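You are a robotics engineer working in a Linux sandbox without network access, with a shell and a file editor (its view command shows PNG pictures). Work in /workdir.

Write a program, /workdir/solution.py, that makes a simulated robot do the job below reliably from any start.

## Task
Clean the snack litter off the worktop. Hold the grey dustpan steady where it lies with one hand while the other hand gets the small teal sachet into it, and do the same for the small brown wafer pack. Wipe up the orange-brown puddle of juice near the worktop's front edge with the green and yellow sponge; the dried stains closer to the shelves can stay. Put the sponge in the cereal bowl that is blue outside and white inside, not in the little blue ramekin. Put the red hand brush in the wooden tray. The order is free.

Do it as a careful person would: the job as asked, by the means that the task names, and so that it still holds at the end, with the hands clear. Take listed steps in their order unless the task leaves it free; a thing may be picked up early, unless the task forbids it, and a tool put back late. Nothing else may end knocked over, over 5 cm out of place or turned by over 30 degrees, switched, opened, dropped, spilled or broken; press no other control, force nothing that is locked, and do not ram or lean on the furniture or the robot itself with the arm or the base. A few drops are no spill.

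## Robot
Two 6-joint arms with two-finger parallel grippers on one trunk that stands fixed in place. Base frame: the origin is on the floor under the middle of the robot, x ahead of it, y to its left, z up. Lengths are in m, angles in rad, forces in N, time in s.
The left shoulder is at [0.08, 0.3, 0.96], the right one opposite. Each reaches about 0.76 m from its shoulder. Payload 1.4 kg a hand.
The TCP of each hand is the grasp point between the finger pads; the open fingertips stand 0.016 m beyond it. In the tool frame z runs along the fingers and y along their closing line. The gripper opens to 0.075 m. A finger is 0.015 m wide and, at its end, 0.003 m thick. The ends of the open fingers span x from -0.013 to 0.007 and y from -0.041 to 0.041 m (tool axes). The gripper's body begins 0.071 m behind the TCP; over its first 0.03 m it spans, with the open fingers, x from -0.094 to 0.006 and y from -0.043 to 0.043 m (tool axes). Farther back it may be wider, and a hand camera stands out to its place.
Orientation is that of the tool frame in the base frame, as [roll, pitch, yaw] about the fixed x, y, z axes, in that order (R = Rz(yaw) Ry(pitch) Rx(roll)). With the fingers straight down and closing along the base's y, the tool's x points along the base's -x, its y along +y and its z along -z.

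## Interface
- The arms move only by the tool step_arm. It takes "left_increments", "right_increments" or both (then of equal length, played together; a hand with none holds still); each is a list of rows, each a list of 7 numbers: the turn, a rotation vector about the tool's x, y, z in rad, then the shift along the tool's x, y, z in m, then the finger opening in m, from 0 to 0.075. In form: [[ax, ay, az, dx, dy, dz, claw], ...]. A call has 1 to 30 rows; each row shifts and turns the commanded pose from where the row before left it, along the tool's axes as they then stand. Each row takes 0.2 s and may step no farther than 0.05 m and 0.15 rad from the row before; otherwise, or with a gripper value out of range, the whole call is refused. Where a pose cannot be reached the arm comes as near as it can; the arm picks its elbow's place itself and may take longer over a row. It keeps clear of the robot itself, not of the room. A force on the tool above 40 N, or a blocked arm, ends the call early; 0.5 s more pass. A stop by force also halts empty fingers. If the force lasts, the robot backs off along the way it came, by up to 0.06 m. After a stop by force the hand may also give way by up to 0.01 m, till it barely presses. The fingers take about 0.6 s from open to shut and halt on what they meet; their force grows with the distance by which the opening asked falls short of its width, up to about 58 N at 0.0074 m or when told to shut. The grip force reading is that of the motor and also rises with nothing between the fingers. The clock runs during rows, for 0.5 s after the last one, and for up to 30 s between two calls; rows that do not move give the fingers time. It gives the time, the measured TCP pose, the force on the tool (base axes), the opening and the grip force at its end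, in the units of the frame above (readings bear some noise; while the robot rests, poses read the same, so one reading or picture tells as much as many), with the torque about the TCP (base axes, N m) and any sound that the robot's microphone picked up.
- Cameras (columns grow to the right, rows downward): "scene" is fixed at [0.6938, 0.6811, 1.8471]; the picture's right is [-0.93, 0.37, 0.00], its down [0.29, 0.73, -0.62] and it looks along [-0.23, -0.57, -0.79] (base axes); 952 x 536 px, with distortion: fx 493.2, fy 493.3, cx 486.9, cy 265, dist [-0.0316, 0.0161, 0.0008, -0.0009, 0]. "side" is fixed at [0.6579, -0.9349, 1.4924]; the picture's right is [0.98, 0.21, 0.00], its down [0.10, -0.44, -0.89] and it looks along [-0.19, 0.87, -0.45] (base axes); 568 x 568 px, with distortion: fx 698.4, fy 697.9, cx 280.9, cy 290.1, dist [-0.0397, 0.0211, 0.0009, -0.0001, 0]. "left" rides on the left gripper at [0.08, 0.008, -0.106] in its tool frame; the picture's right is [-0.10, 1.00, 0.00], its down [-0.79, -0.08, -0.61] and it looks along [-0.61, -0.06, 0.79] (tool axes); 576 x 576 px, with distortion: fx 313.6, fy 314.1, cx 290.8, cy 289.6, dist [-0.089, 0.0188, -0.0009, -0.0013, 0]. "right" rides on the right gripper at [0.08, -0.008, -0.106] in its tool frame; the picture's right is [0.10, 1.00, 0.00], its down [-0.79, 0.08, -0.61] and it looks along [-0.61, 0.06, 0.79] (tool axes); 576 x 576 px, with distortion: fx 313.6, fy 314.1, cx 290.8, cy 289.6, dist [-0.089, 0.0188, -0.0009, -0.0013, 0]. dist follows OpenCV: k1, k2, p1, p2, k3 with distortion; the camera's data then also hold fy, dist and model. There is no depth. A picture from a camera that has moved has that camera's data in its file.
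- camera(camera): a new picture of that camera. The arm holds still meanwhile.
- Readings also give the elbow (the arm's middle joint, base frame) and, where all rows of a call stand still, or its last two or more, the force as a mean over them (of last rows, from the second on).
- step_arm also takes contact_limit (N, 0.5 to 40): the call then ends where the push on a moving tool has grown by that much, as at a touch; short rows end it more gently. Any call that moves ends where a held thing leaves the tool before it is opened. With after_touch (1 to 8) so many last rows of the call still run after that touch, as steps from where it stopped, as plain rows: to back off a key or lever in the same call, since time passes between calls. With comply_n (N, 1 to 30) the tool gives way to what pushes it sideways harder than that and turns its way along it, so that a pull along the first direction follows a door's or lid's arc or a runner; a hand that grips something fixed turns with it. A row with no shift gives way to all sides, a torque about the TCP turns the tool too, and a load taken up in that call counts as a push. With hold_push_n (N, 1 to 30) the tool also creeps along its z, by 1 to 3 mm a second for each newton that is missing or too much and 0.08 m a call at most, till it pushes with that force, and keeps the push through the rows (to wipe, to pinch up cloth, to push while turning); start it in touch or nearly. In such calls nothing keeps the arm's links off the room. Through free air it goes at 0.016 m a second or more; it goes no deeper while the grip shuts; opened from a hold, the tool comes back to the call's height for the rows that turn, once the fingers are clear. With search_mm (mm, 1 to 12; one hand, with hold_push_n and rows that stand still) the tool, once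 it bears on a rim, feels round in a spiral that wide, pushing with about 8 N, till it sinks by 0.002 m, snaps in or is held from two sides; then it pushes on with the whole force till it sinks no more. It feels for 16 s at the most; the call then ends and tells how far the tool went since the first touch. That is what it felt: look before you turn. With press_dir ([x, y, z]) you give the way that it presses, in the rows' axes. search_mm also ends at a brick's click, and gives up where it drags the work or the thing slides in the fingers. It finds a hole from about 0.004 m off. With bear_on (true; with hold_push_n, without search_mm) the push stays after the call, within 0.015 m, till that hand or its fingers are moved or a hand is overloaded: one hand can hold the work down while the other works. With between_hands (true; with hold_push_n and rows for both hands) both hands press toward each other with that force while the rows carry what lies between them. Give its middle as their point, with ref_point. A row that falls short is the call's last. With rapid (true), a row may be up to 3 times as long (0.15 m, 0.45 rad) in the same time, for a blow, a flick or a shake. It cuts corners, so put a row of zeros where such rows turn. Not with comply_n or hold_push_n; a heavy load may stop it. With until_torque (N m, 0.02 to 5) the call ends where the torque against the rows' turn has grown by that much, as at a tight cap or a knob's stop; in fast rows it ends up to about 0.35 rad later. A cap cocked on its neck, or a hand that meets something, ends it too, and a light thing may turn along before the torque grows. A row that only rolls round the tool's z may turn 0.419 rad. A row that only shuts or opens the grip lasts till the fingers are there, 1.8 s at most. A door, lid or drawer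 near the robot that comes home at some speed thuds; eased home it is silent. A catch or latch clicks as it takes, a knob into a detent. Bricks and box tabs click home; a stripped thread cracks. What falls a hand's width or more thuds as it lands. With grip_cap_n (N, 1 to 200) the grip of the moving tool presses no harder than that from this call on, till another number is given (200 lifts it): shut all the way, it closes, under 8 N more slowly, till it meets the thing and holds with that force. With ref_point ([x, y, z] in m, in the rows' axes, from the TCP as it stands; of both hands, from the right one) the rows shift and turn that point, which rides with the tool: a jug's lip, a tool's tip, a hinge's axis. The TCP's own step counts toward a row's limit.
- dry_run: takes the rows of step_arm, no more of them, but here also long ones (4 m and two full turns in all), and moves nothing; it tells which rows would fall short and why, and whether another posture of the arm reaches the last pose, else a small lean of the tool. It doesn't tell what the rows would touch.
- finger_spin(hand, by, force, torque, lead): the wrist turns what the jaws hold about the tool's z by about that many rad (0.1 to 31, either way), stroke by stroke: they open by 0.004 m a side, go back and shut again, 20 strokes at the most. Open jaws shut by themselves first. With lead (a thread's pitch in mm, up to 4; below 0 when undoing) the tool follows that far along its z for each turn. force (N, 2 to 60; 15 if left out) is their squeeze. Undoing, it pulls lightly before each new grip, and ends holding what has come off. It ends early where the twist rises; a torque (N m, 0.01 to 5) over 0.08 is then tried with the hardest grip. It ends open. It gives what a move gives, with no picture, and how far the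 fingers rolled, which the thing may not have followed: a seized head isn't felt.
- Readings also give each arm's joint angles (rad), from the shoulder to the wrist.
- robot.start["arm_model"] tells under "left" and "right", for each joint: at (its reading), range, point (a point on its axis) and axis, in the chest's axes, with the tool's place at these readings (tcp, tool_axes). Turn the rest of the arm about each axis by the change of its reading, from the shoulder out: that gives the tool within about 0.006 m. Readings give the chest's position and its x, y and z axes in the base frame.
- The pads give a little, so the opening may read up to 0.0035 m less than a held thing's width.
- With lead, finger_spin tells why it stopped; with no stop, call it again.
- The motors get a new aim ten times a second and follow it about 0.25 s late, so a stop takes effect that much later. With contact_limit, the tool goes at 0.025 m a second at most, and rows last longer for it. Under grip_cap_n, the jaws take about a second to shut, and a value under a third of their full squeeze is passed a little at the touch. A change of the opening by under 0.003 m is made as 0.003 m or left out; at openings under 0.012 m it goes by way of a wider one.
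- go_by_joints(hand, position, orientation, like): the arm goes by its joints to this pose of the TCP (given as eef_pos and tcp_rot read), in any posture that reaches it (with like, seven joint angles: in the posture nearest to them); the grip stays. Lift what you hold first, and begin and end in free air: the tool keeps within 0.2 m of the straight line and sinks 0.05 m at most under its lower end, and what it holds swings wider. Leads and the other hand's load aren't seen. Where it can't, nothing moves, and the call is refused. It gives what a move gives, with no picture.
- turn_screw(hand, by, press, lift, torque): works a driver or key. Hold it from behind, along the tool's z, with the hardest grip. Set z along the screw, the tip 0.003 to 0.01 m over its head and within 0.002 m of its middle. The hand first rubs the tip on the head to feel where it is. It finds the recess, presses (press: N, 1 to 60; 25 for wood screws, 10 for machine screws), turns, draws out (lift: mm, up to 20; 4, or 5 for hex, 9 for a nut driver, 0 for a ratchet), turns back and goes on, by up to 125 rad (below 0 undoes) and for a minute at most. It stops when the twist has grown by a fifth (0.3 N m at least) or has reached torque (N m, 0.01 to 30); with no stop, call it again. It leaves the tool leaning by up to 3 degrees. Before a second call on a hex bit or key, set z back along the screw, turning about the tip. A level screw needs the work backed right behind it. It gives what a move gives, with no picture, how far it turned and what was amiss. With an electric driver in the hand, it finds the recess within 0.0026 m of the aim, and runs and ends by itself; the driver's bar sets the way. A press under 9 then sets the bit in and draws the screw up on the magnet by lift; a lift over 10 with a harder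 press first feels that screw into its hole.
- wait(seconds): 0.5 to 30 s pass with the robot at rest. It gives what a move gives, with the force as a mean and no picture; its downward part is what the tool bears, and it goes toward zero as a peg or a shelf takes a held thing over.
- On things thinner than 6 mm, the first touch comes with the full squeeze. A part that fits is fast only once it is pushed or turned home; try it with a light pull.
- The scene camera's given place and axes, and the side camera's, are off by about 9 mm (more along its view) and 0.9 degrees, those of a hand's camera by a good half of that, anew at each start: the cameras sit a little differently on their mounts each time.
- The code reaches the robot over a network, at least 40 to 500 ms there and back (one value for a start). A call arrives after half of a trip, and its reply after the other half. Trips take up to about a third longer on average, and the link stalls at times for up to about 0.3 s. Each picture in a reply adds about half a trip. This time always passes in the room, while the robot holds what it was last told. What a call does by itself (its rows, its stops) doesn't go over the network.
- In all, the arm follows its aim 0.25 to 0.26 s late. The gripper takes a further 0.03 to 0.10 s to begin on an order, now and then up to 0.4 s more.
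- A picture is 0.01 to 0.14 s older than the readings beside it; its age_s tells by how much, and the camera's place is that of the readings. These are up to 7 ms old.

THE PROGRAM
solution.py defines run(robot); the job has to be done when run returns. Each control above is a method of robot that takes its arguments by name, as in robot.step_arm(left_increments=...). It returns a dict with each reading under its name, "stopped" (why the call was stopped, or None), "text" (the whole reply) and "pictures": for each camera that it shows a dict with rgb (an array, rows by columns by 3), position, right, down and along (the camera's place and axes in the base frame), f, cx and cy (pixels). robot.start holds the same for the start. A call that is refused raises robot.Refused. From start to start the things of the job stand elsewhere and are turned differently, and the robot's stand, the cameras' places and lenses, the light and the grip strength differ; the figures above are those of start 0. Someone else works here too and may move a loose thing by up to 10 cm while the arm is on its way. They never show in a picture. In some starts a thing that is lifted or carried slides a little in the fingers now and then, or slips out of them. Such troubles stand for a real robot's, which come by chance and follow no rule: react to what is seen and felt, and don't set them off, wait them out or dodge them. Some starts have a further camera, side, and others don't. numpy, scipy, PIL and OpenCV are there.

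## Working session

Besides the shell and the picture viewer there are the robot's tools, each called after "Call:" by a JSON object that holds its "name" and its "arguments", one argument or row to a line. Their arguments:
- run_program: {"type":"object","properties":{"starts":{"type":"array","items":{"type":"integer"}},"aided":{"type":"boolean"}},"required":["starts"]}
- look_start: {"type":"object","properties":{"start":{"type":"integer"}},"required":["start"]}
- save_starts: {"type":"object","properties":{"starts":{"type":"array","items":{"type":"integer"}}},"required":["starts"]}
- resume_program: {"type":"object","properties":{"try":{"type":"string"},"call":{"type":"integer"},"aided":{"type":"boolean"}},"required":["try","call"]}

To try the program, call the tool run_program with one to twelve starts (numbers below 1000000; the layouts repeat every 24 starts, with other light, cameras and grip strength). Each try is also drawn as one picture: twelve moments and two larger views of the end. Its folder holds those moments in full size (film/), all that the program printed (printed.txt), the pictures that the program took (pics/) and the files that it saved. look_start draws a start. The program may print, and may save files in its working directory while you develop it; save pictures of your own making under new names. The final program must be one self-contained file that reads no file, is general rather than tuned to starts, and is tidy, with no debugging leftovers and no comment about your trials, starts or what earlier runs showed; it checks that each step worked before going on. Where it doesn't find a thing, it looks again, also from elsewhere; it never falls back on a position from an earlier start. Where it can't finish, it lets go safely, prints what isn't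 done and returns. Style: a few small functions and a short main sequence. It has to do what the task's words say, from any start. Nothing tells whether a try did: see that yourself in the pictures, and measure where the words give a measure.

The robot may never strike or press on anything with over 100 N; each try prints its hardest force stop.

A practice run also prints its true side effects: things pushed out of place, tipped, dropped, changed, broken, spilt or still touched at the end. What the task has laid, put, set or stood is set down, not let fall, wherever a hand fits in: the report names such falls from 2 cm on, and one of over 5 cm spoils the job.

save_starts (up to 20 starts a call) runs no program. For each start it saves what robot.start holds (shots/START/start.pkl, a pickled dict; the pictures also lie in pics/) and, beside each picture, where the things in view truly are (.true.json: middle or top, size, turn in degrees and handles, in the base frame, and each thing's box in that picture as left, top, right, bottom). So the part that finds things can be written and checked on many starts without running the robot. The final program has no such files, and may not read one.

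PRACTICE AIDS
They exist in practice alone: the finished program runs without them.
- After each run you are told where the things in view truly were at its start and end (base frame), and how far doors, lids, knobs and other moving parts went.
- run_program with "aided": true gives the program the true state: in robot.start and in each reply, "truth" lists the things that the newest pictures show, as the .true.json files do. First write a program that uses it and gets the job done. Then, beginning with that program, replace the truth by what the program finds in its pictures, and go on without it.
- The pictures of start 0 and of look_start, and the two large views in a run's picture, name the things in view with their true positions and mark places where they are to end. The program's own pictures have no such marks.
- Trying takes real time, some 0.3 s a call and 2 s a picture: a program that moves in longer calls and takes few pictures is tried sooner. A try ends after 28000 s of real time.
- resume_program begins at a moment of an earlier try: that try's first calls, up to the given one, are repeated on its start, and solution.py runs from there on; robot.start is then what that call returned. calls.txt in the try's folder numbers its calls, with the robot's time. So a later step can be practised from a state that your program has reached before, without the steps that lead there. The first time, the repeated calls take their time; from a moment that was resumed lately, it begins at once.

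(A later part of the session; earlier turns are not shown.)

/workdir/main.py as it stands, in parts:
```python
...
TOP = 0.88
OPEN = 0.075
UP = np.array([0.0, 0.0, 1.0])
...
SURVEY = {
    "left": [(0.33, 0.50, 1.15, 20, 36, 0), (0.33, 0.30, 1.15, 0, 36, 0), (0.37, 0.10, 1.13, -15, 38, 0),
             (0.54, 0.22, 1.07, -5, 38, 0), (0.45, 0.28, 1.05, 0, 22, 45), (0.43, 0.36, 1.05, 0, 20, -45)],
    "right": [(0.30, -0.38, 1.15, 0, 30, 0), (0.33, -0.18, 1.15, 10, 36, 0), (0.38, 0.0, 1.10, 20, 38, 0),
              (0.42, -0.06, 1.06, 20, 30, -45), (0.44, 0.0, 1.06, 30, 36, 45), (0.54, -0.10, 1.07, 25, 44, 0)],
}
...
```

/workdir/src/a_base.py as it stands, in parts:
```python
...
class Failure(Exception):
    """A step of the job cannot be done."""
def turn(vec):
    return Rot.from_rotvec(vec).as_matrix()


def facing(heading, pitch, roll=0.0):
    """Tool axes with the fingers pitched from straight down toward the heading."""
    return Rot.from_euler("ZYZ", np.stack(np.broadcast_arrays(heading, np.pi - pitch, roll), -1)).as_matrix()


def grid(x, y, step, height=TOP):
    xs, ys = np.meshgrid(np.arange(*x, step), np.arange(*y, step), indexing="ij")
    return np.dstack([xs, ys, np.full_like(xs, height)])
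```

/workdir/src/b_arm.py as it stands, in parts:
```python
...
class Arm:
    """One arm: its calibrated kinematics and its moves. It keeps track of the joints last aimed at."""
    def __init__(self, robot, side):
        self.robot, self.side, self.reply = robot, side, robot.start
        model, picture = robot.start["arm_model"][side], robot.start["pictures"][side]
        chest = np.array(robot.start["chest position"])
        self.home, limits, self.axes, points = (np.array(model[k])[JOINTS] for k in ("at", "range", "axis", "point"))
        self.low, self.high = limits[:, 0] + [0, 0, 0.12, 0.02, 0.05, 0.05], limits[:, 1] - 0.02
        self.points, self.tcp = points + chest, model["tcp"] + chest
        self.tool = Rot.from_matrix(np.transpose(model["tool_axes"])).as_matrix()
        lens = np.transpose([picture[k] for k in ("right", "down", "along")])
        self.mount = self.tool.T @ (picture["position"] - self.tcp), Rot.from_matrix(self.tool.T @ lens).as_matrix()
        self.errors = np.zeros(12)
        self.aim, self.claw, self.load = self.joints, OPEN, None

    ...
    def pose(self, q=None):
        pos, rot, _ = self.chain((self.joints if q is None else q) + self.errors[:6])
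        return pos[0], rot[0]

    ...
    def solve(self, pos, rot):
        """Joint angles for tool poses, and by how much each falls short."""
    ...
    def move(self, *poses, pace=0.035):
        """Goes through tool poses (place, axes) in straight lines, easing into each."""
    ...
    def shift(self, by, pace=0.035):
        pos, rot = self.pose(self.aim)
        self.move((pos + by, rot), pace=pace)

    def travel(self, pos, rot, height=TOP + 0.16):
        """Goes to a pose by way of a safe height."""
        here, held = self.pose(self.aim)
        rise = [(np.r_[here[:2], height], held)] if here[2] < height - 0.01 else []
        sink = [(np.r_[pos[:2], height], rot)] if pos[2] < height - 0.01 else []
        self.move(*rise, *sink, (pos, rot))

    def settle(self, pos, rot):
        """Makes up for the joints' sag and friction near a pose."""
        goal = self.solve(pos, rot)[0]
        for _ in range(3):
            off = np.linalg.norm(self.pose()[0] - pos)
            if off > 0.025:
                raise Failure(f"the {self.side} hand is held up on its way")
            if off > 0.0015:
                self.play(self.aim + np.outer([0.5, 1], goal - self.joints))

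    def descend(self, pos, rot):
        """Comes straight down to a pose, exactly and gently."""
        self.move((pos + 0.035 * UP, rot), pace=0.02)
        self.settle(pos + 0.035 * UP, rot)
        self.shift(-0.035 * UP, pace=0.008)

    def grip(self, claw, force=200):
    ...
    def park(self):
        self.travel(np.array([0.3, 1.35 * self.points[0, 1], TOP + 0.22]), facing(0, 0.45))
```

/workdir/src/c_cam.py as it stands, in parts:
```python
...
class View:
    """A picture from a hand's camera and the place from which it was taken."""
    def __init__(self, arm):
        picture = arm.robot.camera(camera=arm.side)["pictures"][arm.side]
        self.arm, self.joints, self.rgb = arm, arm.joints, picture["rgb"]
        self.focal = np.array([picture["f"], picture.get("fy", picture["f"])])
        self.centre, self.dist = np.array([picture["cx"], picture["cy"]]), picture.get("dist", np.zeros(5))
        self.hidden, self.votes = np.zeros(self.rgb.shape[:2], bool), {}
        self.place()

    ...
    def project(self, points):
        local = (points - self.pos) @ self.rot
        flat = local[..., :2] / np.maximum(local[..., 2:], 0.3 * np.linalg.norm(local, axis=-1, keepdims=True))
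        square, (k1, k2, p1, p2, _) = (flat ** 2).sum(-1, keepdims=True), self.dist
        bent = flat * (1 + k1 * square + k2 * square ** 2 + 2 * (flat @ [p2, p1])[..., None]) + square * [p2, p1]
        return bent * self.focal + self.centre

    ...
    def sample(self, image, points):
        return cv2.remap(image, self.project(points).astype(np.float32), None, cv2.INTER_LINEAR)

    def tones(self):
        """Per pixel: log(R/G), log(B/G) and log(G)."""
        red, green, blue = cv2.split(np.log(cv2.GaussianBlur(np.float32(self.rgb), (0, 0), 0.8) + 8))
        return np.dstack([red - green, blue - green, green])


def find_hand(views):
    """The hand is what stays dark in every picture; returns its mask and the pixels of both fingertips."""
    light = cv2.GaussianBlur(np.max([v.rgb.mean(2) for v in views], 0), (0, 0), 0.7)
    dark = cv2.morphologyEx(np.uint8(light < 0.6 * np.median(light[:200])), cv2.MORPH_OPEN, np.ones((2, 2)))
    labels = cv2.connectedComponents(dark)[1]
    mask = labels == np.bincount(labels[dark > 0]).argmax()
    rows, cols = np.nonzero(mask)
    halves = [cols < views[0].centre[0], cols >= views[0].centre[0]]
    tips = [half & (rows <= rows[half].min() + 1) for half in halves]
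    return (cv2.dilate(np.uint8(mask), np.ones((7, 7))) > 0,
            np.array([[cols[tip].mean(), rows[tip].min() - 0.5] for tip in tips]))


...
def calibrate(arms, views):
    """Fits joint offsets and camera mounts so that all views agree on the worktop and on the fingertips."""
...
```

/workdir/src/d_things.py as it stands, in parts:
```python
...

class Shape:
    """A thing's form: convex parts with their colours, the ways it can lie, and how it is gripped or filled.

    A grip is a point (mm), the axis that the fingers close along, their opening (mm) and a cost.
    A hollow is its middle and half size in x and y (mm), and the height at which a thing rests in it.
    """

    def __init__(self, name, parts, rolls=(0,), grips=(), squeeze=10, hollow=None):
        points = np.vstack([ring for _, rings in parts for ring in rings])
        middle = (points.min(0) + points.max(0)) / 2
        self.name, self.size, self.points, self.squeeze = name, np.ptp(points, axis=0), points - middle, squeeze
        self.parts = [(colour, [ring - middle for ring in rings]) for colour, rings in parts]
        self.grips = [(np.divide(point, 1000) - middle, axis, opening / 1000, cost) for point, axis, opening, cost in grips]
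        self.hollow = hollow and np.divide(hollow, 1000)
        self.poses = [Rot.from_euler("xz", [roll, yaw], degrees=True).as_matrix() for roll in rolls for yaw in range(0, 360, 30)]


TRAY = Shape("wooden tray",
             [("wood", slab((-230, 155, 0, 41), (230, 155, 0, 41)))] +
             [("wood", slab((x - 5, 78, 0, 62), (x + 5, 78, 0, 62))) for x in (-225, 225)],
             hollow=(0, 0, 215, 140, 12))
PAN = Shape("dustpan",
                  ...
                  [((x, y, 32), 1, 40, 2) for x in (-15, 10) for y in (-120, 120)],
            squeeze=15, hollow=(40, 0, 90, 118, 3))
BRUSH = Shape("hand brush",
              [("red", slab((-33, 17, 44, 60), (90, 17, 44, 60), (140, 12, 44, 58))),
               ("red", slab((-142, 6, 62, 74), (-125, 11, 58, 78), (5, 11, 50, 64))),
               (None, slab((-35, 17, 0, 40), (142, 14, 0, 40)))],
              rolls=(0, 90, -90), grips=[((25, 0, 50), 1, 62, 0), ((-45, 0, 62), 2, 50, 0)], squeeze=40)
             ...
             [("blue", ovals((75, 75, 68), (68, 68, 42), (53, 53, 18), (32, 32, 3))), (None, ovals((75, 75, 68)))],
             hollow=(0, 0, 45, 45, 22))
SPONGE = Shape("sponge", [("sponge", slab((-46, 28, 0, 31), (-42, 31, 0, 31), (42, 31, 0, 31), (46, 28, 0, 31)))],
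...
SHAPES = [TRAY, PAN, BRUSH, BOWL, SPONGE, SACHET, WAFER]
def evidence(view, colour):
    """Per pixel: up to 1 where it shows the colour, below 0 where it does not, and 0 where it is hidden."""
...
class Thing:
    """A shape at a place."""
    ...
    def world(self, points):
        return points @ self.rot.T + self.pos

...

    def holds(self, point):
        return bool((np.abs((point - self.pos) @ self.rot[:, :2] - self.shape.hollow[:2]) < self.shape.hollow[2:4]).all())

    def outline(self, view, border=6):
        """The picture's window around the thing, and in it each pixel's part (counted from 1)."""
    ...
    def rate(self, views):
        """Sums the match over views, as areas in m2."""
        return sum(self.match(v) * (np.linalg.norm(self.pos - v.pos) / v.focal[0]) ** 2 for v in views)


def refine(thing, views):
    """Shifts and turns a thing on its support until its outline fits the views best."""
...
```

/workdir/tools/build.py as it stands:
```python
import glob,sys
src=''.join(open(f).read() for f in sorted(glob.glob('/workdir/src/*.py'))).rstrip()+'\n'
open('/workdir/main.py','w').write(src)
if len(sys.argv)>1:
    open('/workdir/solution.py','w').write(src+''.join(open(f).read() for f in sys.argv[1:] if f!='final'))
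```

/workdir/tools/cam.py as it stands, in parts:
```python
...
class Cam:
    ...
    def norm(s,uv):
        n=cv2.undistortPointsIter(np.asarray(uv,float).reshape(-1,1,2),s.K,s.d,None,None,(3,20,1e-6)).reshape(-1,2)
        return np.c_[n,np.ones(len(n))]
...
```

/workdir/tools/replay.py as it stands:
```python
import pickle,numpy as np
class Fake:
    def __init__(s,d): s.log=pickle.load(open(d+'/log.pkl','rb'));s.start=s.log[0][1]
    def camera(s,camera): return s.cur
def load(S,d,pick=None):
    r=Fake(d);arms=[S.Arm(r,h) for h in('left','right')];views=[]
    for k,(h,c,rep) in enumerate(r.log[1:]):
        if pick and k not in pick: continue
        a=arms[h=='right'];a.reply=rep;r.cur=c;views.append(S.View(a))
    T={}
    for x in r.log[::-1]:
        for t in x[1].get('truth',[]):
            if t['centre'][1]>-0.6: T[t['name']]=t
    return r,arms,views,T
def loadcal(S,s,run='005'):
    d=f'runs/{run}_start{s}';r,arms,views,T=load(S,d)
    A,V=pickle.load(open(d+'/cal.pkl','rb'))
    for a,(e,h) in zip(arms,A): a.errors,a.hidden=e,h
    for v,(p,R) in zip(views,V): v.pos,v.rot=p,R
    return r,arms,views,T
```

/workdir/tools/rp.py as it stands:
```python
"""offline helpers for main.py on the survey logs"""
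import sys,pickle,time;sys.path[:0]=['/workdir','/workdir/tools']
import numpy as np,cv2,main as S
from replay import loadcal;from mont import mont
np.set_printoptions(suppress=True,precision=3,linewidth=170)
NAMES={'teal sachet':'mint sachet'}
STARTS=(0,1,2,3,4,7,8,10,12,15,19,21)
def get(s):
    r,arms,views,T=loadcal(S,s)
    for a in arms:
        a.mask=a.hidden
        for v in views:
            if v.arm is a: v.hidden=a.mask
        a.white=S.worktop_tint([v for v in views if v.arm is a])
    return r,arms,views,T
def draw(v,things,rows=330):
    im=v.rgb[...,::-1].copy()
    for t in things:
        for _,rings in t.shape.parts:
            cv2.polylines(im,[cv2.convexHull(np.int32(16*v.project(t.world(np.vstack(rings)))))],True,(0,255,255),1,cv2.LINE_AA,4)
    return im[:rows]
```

View /workdir/view/a.png

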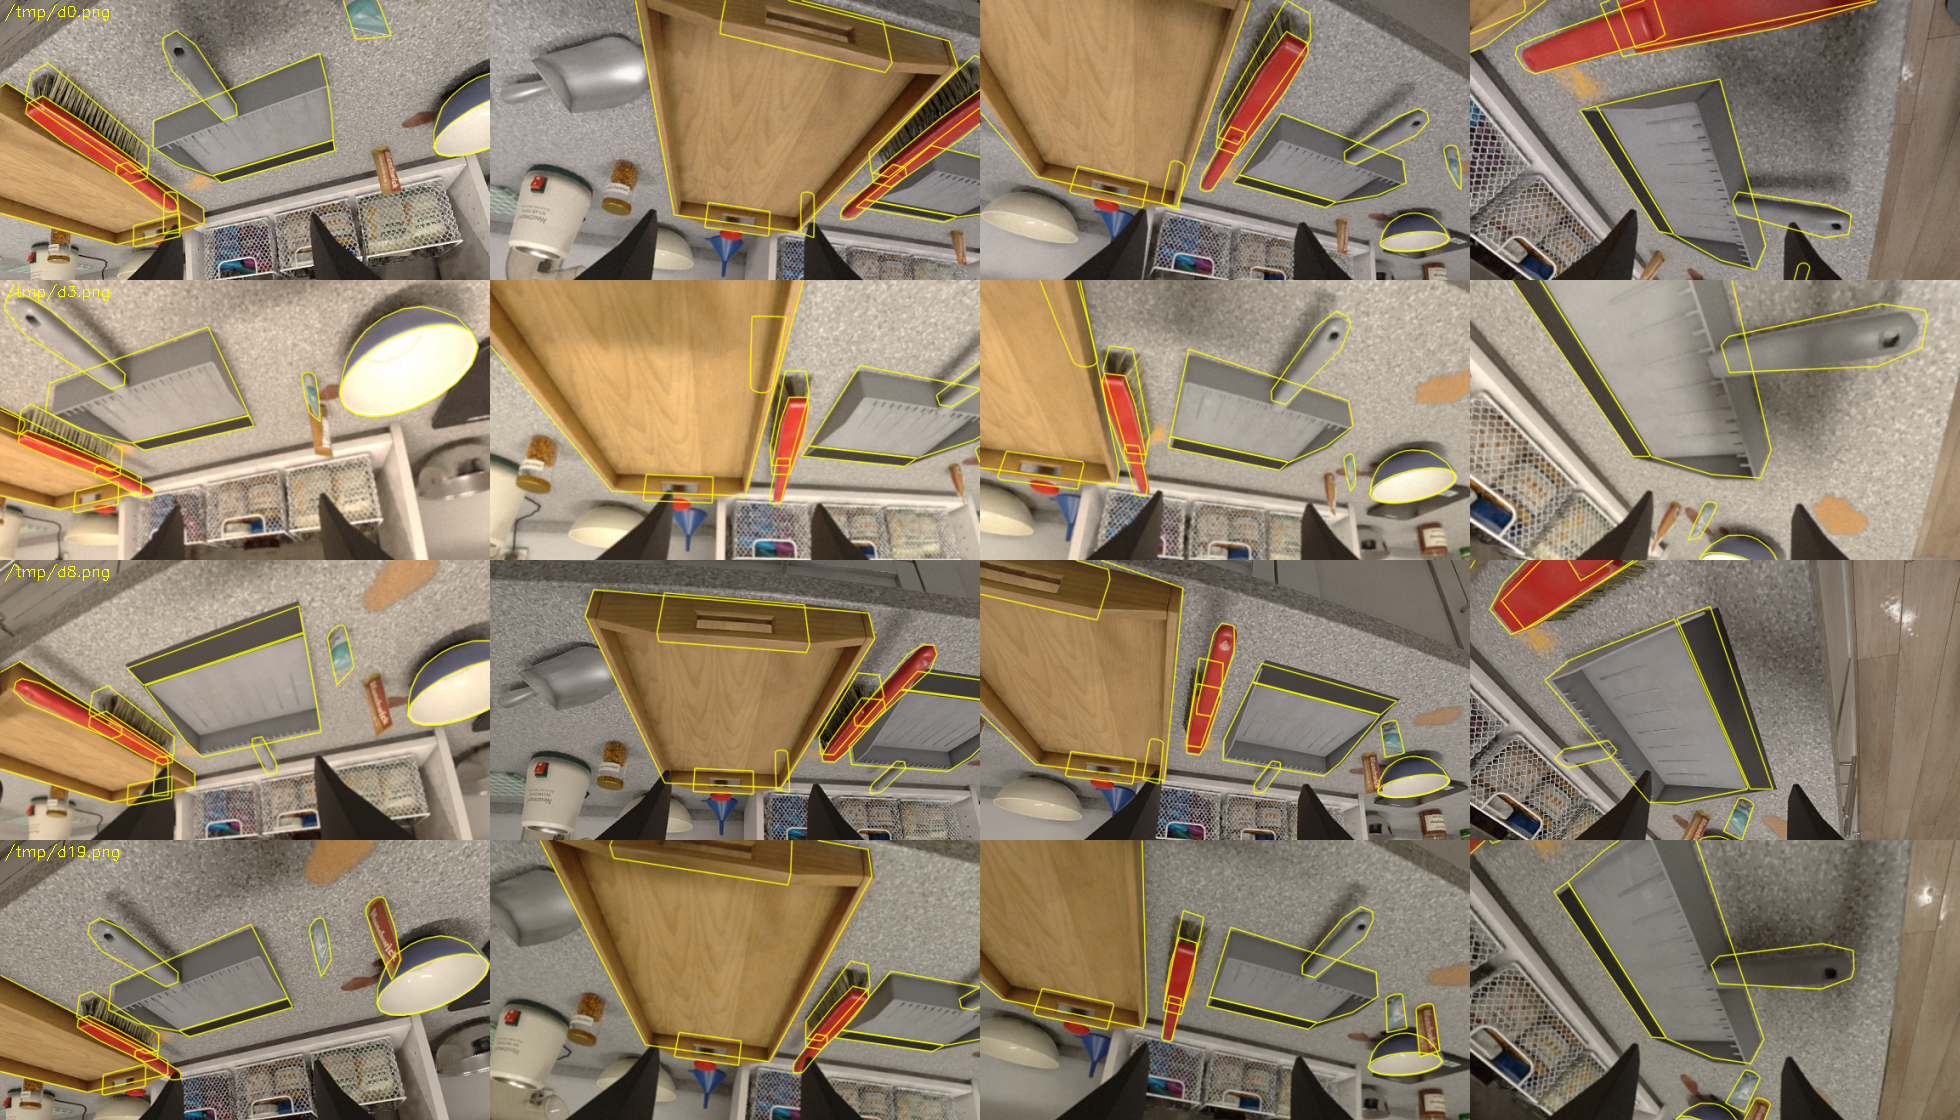

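```bash
cd /workdir && python3 - <<'E'
import re
p='src/d_things.py';s=open(p).read()
old=s[s.index('class Shape:'):s.index('TRAY = Shape')]
new='''class Shape:
    """A thing's form: convex parts with their colours, the ways it can lie, and how it is gripped or filled.

    grips: a point, the axis that the fingers close along, their opening and a cost. squeeze: the grip force.
    hollow: its middle, its half size and the height of its floor. spots: where things are put in it. All in mm.
    """

    def __init__(self, name, parts, rolls=(0,), grips=(), squeeze=0, hollow=None, spots=()):
        points = np.vstack([np.linspace(a, b, int(np.linalg.norm(b - a) / 0.006) + 1, endpoint=False)
                            for _, rings in parts for ring in rings for a, b in zip(ring, np.roll(ring, 1, 0))])
        middle = (points.min(0) + points.max(0)) / 2
        self.name, self.size, self.points, self.squeeze = name, np.ptp(points, axis=0), points - middle, squeeze
        self.parts = [(colour, [ring - middle for ring in rings]) for colour, rings in parts]
        self.grips = [(np.divide(point, 1000) - middle, axis, gap / 1000, cost) for point, axis, gap, cost in grips]
        self.hollow, self.spots = hollow and np.divide(hollow, 1000), [np.r_[spot, 0] / 1000 for spot in spots]
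        self.poses = [Rot.from_euler("xz", [roll, yaw], degrees=True).as_matrix()
                      for roll in rolls for yaw in range(0, 360, 30)]


'''
s=s.replace(old,new)
s=s.replace("hollow=(0, 0, 215, 140, 12))","hollow=(0, 0, 215, 140, 12), spots=[(0, 0), (-25, 0), (0, 40), (0, -40)])")
s=s.replace("hollow=(40, 0, 90, 118, 3))","hollow=(40, 0, 90, 118, 3), spots=list(itertools.product((15, 50), (-50, 50))))")
s=s.replace("hollow=(0, 0, 45, 45, 22))","hollow=(0, 0, 50, 50, 22), spots=[(0, 0)])")
s=s.replace('''    def holds(self''','''    def cover(self, view, border):
        """The mask of the pixels on and around the thing."""
        mask = np.zeros(view.hidden.shape, np.uint8)
        cv2.fillConvexPoly(mask, cv2.convexHull(np.int32(view.project(self.world(self.shape.points)))), 1)
        return cv2.dilate(mask, np.ones((2 * border + 1,) * 2)) > 0

    def holds(self''')
open(p,'w').write(s)
p='src/c_cam.py';s=open(p).read()
s=s.replace('''    mask = labels == np.bincount(labels[dark > 0]).argmax()
    rows, cols = np.nonzero(mask)
''','''    rows, cols = np.nonzero(labels == np.bincount(labels[dark > 0]).argmax())
    mask = cv2.fillConvexPoly(np.zeros_like(dark), cv2.convexHull(np.int32(np.c_[cols, rows])), 1)
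''').replace("cv2.dilate(np.uint8(mask), np.ones((7, 7))) > 0","cv2.dilate(mask, np.ones((9, 9))) > 0")
s=s.replace("        self.hidden, self.votes = np.zeros(self.rgb.shape[:2], bool), {}\n","        self.hidden, self.votes = arm.mask, {}\n")
open(p,'w').write(s)
p='src/b_arm.py';s=open(p).read()
s=s.replace("        self.errors = np.zeros(12)\n","        self.errors, self.mask, self.white = np.zeros(12), None, None\n")
old=s[s.index('    def travel('):s.index('    def settle(')]
s=s.replace(old,'''    def travel(self, pos, rot, height=TOP + 0.17):
        """Goes to a pose by way of a safe height."""
        here, held = self.pose(self.aim)
        rise = [(np.r_[here[:2], height], held)] if here[2] < height - 0.005 else []
        sink = [(np.r_[pos[:2], height], rot)] if pos[2] < height - 0.005 else []
        self.move(*rise, *sink, (pos, rot))

''')
s=s.replace("    def settle(self, pos, rot):","    def settle(self, pos, rot, rounds=3):").replace("for _ in range(3):\n            off","for _ in range(rounds):\n            off")
s=s.replace('''    def descend(self, pos, rot):
        """Comes straight down to a pose, exactly and gently."""
        self.move((pos + 0.035 * UP, rot), pace=0.02)
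        self.settle(pos + 0.035 * UP, rot)
        self.shift(-0.035 * UP, pace=0.008)
''','''    def descend(self, pos, rot):
        """Comes straight down to a pose, exactly and gently."""
        self.move((pos + 0.035 * UP, rot), pace=0.02)
        self.settle(pos + 0.035 * UP, rot)
        self.shift(-0.035 * UP, pace=0.008)
''')
open(p,'w').write(s)
E
cat > src/e_scene.py <<'E'
# ---------------------------------------------------------------- what is known of the worktop

def find_juice(views, plan):
    """The patches of a grid that have the juice's colour in most views, each as an array of places."""
    seen = sum(v.sample(np.float32(~v.hidden), plan) for v in views)
    wet = sum(v.sample(np.float32(evidence(v, "juice") > 0), plan) for v in views)
    count, labels = cv2.connectedComponents(cv2.morphologyEx(np.uint8(wet > 0.6 * seen + 0.1), cv2.MORPH_OPEN, np.ones((2, 2))))
    border = np.r_[labels[0], labels[-1], labels[:, 0], labels[:, -1]]
    return [plan[labels == label] for label in range(1, count) if label not in border]


def around(pos, reach, step):
    return grid(pos[0] + np.array([-reach, reach]), pos[1] + np.array([-reach, reach]), step)


class Scene:
    """Both arms, the things as last seen, and the puddle."""

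    def __init__(self, robot):
        self.arms = self.left, self.right = Arm(robot, "left"), Arm(robot, "right")
        self.things, self.views, self.puddle = {}, {}, None

    def __getitem__(self, shape):
        if shape not in self.things:
            raise Failure(f"the {shape.name} is not to be seen")
        return self.things[shape]

    def floor(self, point):
        return TOP + max([t.shape.hollow[4] for t in self.things.values() if t.shape.spots and t.holds(point)], default=0)

    def look(self, arm):
        view = View(arm)
        if arm.load:
            pos, rot = arm.pose()
            view.hidden = view.hidden | Thing(arm.load.shape, pos + rot @ arm.load.pos, rot @ arm.load.rot).cover(view, 20)
        return view

    def search(self, shape, views, plan):
        """The shape's best fit within a grid of places, if it is a fair one."""
        for view in views if shape is WAFER and TRAY in self.things else []:
            evidence(view, "brown")[self[TRAY].cover(view, 5)] = -0.2
        thing = search(shape, views, plan, self.floor)
        score, area = thing.rate(views) if thing else (0, 0)
        return thing if score > 0.05 * area and area > 0.2 * np.sort(shape.size)[:2].prod() else None

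    def survey(self):
        """Views the whole worktop with both hands and finds everything anew."""
        views = []
        for arm in self.arms:
            arm.claw = OPEN
            for x, y, z, *angles in SURVEY[arm.side]:
                arm.travel(np.array([x, y, z]), facing(*np.radians(angles)))
                views.append(View(arm))
            arm.park()
        if self.left.mask is None:
            calibrate(self.arms, views)
        self.things = {}
        for shape in SHAPES:
            plan = grid((0.32, 0.82), (-0.6, 0.2) if shape in (TRAY, BRUSH) else (-0.25, 0.72), 0.005)
            if thing := self.search(shape, views, plan):
                self.things[shape], self.views[shape] = thing, views
        patches = [p for p in find_juice(views, grid((0.3, 0.66), (-0.1, 0.7), 0.002)) if len(p) > 150]
        self.puddle = max(patches, key=len, default=None) if self.puddle is None else self.puddle

    def confirm(self, arm, shape):
        """Looks at a thing and notes where it is now; tells whether it still was where expected."""
        view, old = self.look(arm), self[shape]
        new = self.search(shape, [view], around(old.pos, 0.16, 0.004))
        if new is None:
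            raise Failure(f"the {shape.name} is not where it was")
        stayed = old.rate([view])[0] > 0.7 * new.rate([view])[0]
        self.views[shape] = [view] + self.views[shape] * stayed
        self.things[shape] = refine(old, self.views[shape][:1] + self.views[shape]) if stayed else new
        return stayed


E
cat > src/f_plan.py <<'E'
# ---------------------------------------------------------------- choosing poses

def hand_points(opening):
    """Points on the fingers, the gripper's body, the camera and the wrist, in tool axes."""
    fingers = [(x, side * y, 0.016 - 0.076 * share) for share in np.linspace(0, 1, 9) for side in (-1, 1)
               for x in np.linspace(0.007, -0.013 - 0.077 * share, 2 + int(5 * share))
               for y in (opening / 2, opening / 2 + 0.003 + 0.027 * share)]
    body = itertools.product(np.linspace(-0.094, 0.006, 5), np.linspace(-0.045, 0.045, 5), (-0.071, -0.1))
    camera = itertools.product((0.03, 0.065, 0.095), (-0.022, 0, 0.022), (-0.122, -0.092))
    wrist = itertools.product((-0.11, -0.045, -0.01), (-0.035, 0.035), (-0.15, -0.2, -0.25))
    return np.array([*fingers, *body, *camera, *wrist])


def obstacles(scene, arm):
    """Point clouds of the things, filled in down to the worktop, and of the other hand."""
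    clouds = []
    for thing in scene.things.values():
        if not arm.load or thing.shape is not arm.load.shape:
            points = (thing.world(thing.shape.points)[:, None] - np.outer(np.arange(0, 0.1, 0.007), UP)).reshape(-1, 3)
            clouds.append(points[points[:, 2] > TOP])
    return clouds


def lookout(pos, rot):
    """The place short of a pose from which the hand's camera sees it well."""
    return pos - 0.09 * rot[..., 2] + 0.04 * UP


def awkwardness(scene, arm, pos, rot, opening, load=None):
    """A cost for each tool pose that grows near obstacles and the joints' limits; infinite where it is impossible."""
    q, miss = arm.solve(pos, rot)
    cost, fine = np.full(len(pos), np.inf), np.flatnonzero(miss < 0.001)
    if not fine.size:
        return cost
    pos, rot, q = pos[fine], rot[fine], q[fine]
    short = arm.solve(pos + 0.06 * UP, rot)[1] + arm.solve(lookout(pos, rot), rot)[1]
    points = pos[:, None] + hand_points(opening) @ rot.transpose(0, 2, 1)
    gaps = [points[..., 2].min(1) - TOP]
    other = scene.arms[arm is scene.left]
    at, held = other.pose()
    gaps.append(cKDTree(at + hand_points(OPEN) @ held.T).query(points, distance_upper_bound=0.1)[0].min(1) - 0.03)
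    if load:
        points = np.hstack([points, (pos + 0.025 * UP)[:, None] + load.world(load.shape.points[::2]) @ rot.transpose(0, 2, 1)])
    gaps += [cKDTree(cloud).query(points, distance_upper_bound=0.05)[0].min(1) for cloud in obstacles(scene, arm)]
    gaps, room = np.array(gaps), np.minimum(q - arm.low, arm.high - q)
    cost[fine] = np.where(gaps.min(0) > 0.002, 10 * np.exp(-gaps / 0.007).sum(0), np.inf)
    cost[fine] += 2 * np.exp(-room / 0.12).sum(1) + 100 * short + (rot[:, 2, 2] + 0.9) ** 2
    return cost


def grasps(scene, arm, thing):
    """Ways to pinch a thing, best first: (cost, place, axes, opening), one for each grip and pitch."""
    found, pitches = [], np.radians(np.arange(-30, 71, 10))
    side, skew, lean, pitch = np.transpose(list(itertools.product(
        (-np.pi / 2, np.pi / 2), (-0.5, -0.25, 0, 0.25, 0.5), (-0.35, -0.17, 0, 0.17, 0.35), pitches)))
    for point, axis, opening, cost in thing.shape.grips:
        line, pos = thing.rot[:, axis], thing.world(point)
        if abs(line[2]) > 0.5:
            continue
        pos[2] = max(pos[2], scene.floor(pos) + 0.021, thing.world(thing.shape.points)[:, 2].max() - 0.06)
        rot = Rot.from_euler("ZX", np.c_[np.arctan2(line[1], line[0]) + side + skew, lean]).as_matrix() @ facing(0, pitch)
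        length = np.ptp(thing.shape.points @ thing.rot.T @ np.cross(line, UP))
        costs = cost + (skew * length / 0.015) ** 2 + (lean / 0.17) ** 2
        costs += awkwardness(scene, arm, np.tile(pos, (len(rot), 1)), rot, opening)
        best = [np.argmin(np.where(pitch == each, costs, 1e9)) for each in pitches]
        found += [(costs[i], pos, rot[i], opening) for i in best if np.isfinite(costs[i])]
    return sorted(found, key=lambda grasp: grasp[0])


def in_hand(thing, pos, rot):
    """The thing in the tool's axes."""
    return Thing(thing.shape, (thing.pos - pos) @ rot, rot.T @ thing.rot)


def placings(load, level, spots, floor, tips=(0,)):
    """Tool poses that rest a held thing on spots, turned from its level axes by any yaw and tipped a little."""
    yaw, tip, spot = np.transpose(list(itertools.product(np.radians(np.arange(-180, 180, 15)), tips, range(len(spots)))))
    rot = turn(np.outer(yaw, UP)) @ level @ load.rot.T @ turn(np.outer(tip, [0, 1, 0]))
    pos = np.array(spots)[spot.astype(int)] - rot @ load.pos
    pos[:, 2] = floor - (rot[:, 2] @ load.world(load.shape.points).T).min(1)
    return pos, rot, 0.3 * np.abs(yaw) + 100 * np.abs(tip) * load.shape.size.max()


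def best_placing(scene, arm, load, level, opening, target):
    """The best way to set a held thing down in a target, which is filled from its far side: (cost, place, axes)."""
    spots = [target.world(spot) for spot in target.shape.spots]
    pos, rot, costs = placings(load, level, spots, TOP + target.shape.hollow[4], (-0.35, -0.17, 0, 0.17, 0.35))
    costs += awkwardness(scene, arm, pos, rot, opening, load) - 8 * np.linalg.norm(pos - arm.points[0], axis=1)
    return costs.min(), pos[costs.argmin()], rot[costs.argmin()]


def best_grasp(scene, arm, thing, target):
    """The best way to pinch a thing so that it can then be set down in the target: (place, axes, opening)."""
    found = grasps(scene, arm, thing)[:6]
    costs = [cost + (best_placing(scene, arm, in_hand(thing, pos, rot), thing.rot, opening, target)[0] if target else 0)
             for cost, pos, rot, opening in found]
    if not np.isfinite(costs).any():
        raise Failure(f"there is no room to grip the {thing.shape.name}")
    return found[np.argmin(costs)][1:]


E
python3 tools/build.py
cat > /tmp/p2.py <<'E'
import sys;sys.path[:0]=['/workdir/tools']
from rp import *
np.set_printoptions(precision=0)
def scene(s):
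    r,arms,views,T=get(s)
    sc=S.Scene(r);sc.arms=sc.left,sc.right=arms
    return sc,views,T
if __name__=='__main__':
  for s in map(int,sys.argv[1:]):
    sc,views,T=scene(s);out=[]
    for sh in S.SHAPES:
        plan = S.grid((0.32, 0.82), (-0.6, 0.2) if sh in (S.TRAY, S.BRUSH) else (-0.25, 0.72), 0.005)
        th=sc.search(sh,views,plan);tt=T[NAMES.get(sh.name,sh.name)]
        if not th: out.append(sh.name+' NONE');continue
        sc.things[sh]=th
        if sh in(S.WAFER,S.SACHET):
            yaw=np.degrees(np.arctan2(th.rot[1,0],th.rot[0,0]))-tt.get('yaw',0);yaw=(yaw+90)%180-90
            q=th.rate(views)
            out.append(f"{sh.name[-5:]} {(th.pos-tt['centre'])[:2]*1000} y{yaw:.0f} q{q[0]/q[1]:.2f}{' LY' if th.rot[2,2]<.5 else ''}")
    P=S.find_juice(views,S.grid((0.3, 0.66), (-0.1, 0.7), 0.002))
    print(s,*out,*[f'{len(p)} {p.mean(0)[:2]*1000} {np.ptp(p,axis=0)[:2]*1000}' for p in P if len(p)>20],sep='|',flush=True)
    pickle.dump(({k.name:(t.pos,t.rot) for k,t in sc.things.items()},max(P,key=len)),open(f'/tmp/th{s}.pkl','wb'))
E
export OMP_NUM_THREADS=1; (python3 /tmp/p2.py 0 1 2 3 4 7 > /tmp/o1 2>&1 & python3 /tmp/p2.py 8 10 12 15 19 21 > /tmp/o2 2>&1; wait); cat /tmp/o1 /tmp/o2
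```

```text
0|achet [ 4. -2.] y-7 q0.45| pack [ 8. -5.] y-22 q0.38|218 [345.  28.] [14. 84.]|22 [352. 271.] [ 6. 16.]|810 [451. 297.] [62. 70.]
1|achet [ 12. -17.] y-1 q0.41| pack [-316.   68.] y77 q0.22 LY|1027 [342. 411.] [ 50. 132.]|981 [457. 285.] [68. 80.]
2|achet [ 1. -6.] y-3 q0.38| pack [-1. -5.] y7 q0.21|840 [399. 243.] [64. 72.]
3|achet [  9. -12.] y-0 q0.06| pack [ 12. -14.] y-18 q0.14|976 [406. 144.] [66. 80.]
4|achet [ 18. -11.] y1 q0.31| pack [ 19. -14.] y-7 q0.37|843 [348. 442.] [ 40. 150.]|26 [337. 185.] [ 6. 22.]|31 [357. 255.] [12. 10.]|996 [464. 241.] [68. 80.]
7|achet [-5. -2.] y-9 q0.30| pack [-279.   75.] y36 q0.24 LY|28 [328.  98.] [ 6. 16.]|176 [337.  29.] [14. 64.]|128 [339. 273.] [10. 50.]|995 [442. 247.] [68. 80.]
8|achet [ 2. -6.] y2 q0.37| pack [ 2. -6.] y15 q0.42|1723 [353. 445.] [ 60. 206.]|369 [364.  19.] [ 24. 110.]|852 [500. 241.] [64. 72.]
10|achet [-2. -8.] y4 q0.28| pack [ -2. -11.] y-6 q0.29|880 [335. 435.] [ 42. 148.]|985 [444. 243.] [66. 80.]
12|achet [ 4. -8.] y-6 q0.28| pack [-76. -45.] y18 q0.23 LY|368 [340. 408.] [38. 68.]|291 [343.  16.] [ 12. 110.]|58 [348. 262.] [ 8. 26.]|989 [450. 293.] [66. 80.]|160 [526. 334.] [34. 22.]
15|achet [2. 6.] y3 q0.29| pack [3. 9.] y12 q0.36|1105 [333. 474.] [ 42. 174.]|122 [336. -56.] [26. 34.]|32 [346. 274.] [ 8. 20.]|865 [450. 353.] [66. 72.]
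19|achet [0. 2.] y-0 q0.29| pack [-1.  3.] y6 q0.45|39 [339. 543.] [ 6. 26.]|862 [447. 199.] [64. 72.]|21 [552. 245.] [ 8. 10.]
21|achet [-6. 15.] y2 q0.31| pack [-210. -336.] y77 q0.19 LY|38 [339. 276.] [ 6. 20.]|60 [346.  74.] [ 6. 40.]|875 [441. 360.] [66. 72.]
```

```bash
cd /workdir && cat > /tmp/p3.py <<'E'
import sys;sys.path[:0]=['/workdir/tools']
from rp import *
np.set_printoptions(precision=2)
for s in STARTS:
    r,arms,views,T=get(s)
    th,_=pickle.load(open(f'/tmp/th{s}.pkl','rb'))
    off=th['teal sachet'][0]-T['mint sachet']['centre'];off[2]=0
    w=S.Thing(S.WAFER,np.array(T['wafer pack']['centre'])+off,S.turn(np.radians(T['wafer pack']['yaw'])*S.UP))
    P=S.find_juice(views,S.grid((0.3, 0.66), (-0.1, 0.7), 0.002));P=[p for p in P if len(p)>500 and p[:,0].mean()>.38][0]
    P=P[np.linalg.norm(P-P.mean(0),axis=1)<.022]
    F=S.grid((.2,.27),(.3,.45),.004).reshape(-1,3)
    W=[];J=[];Fl=[]
    for v in views:
        t=v.tones();t[...,2]-=np.median(t[:240,:,2]);t[...,:2]-=v.arm.white;t=np.float32(t)
        win,l=w.outline(v)
        if l.size:
            m=(cv2.erode(l,np.ones((3,3)))>0)&~v.hidden[win];W.append(t[win][m])
        for pts,out in((P,J),(F,Fl)):
            ok=v.sample(np.uint8(~v.hidden),pts[None])[0]>0;out.append(v.sample(t,pts[None])[0][ok])
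    o=[]
    for X in(W,J,Fl):
        X=np.vstack(X);c=np.hypot(X[:,0],X[:,1]);X=X[c>.15];c=c[c>.15];h=np.degrees(np.arctan2(X[:,1],X[:,0]))
        o.append(f"c{np.percentile(c,[5,25,50,95])} h{np.percentile(h,[5,50,95]).round()} L{np.median(X[:,2]):.2f}" if len(c)>20 else '-')
    print(s,*o,sep=' | ')
E
python3 /tmp/p3.py
```

```text
0 | c[0.19 0.26 0.37 0.56] h[-73. -48. -26.] L-0.14 | c[0.25 0.29 0.31 0.43] h[-57. -52. -49.] L-0.08 | -
1 | c[0.18 0.3  0.47 0.63] h[-66. -62. -53.] L-0.19 | c[0.33 0.35 0.39 0.5 ] h[-60. -56. -53.] L-0.10 | -
2 | c[0.18 0.29 0.43 0.64] h[-65. -53. -26.] L-0.39 | c[0.25 0.29 0.3  0.35] h[-55. -53. -51.] L-0.04 | -
3 | c[0.18 0.34 0.45 0.56] h[-65. -60. -32.] L-0.23 | c[0.33 0.35 0.37 0.4 ] h[-57. -55. -53.] L-0.04 | -
4 | c[0.19 0.28 0.45 0.62] h[-74. -59. -31.] L-0.23 | c[0.32 0.35 0.38 0.5 ] h[-60. -55. -52.] L-0.04 | -
7 | c[0.17 0.29 0.45 0.62] h[-67. -62. -53.] L-0.25 | c[0.32 0.35 0.38 0.46] h[-59. -56. -52.] L-0.04 | -
8 | c[0.19 0.28 0.42 0.65] h[-62. -40. -24.] L-0.26 | c[0.24 0.28 0.3  0.44] h[-57. -52. -49.] L-0.01 | -
10 | c[0.19 0.3  0.46 0.63] h[-65. -48. -25.] L-0.35 | c[0.32 0.35 0.38 0.47] h[-59. -56. -52.] L-0.05 | -
12 | c[0.18 0.3  0.44 0.61] h[-66. -61. -48.] L-0.30 | c[0.32 0.35 0.38 0.51] h[-60. -55. -52.] L-0.07 | -
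15 | c[0.2  0.3  0.45 0.72] h[-63. -39. -21.] L-0.42 | c[0.25 0.29 0.32 0.37] h[-56. -53. -49.] L-0.07 | -
19 | c[0.19 0.3  0.48 0.7 ] h[-66. -49. -25.] L-0.35 | c[0.28 0.32 0.34 0.46] h[-61. -56. -53.] L-0.05 | -
21 | c[0.18 0.31 0.47 0.61] h[-66. -62. -49.] L-0.26 | c[0.25 0.29 0.33 0.38] h[-56. -54. -50.] L-0.07 | -
```

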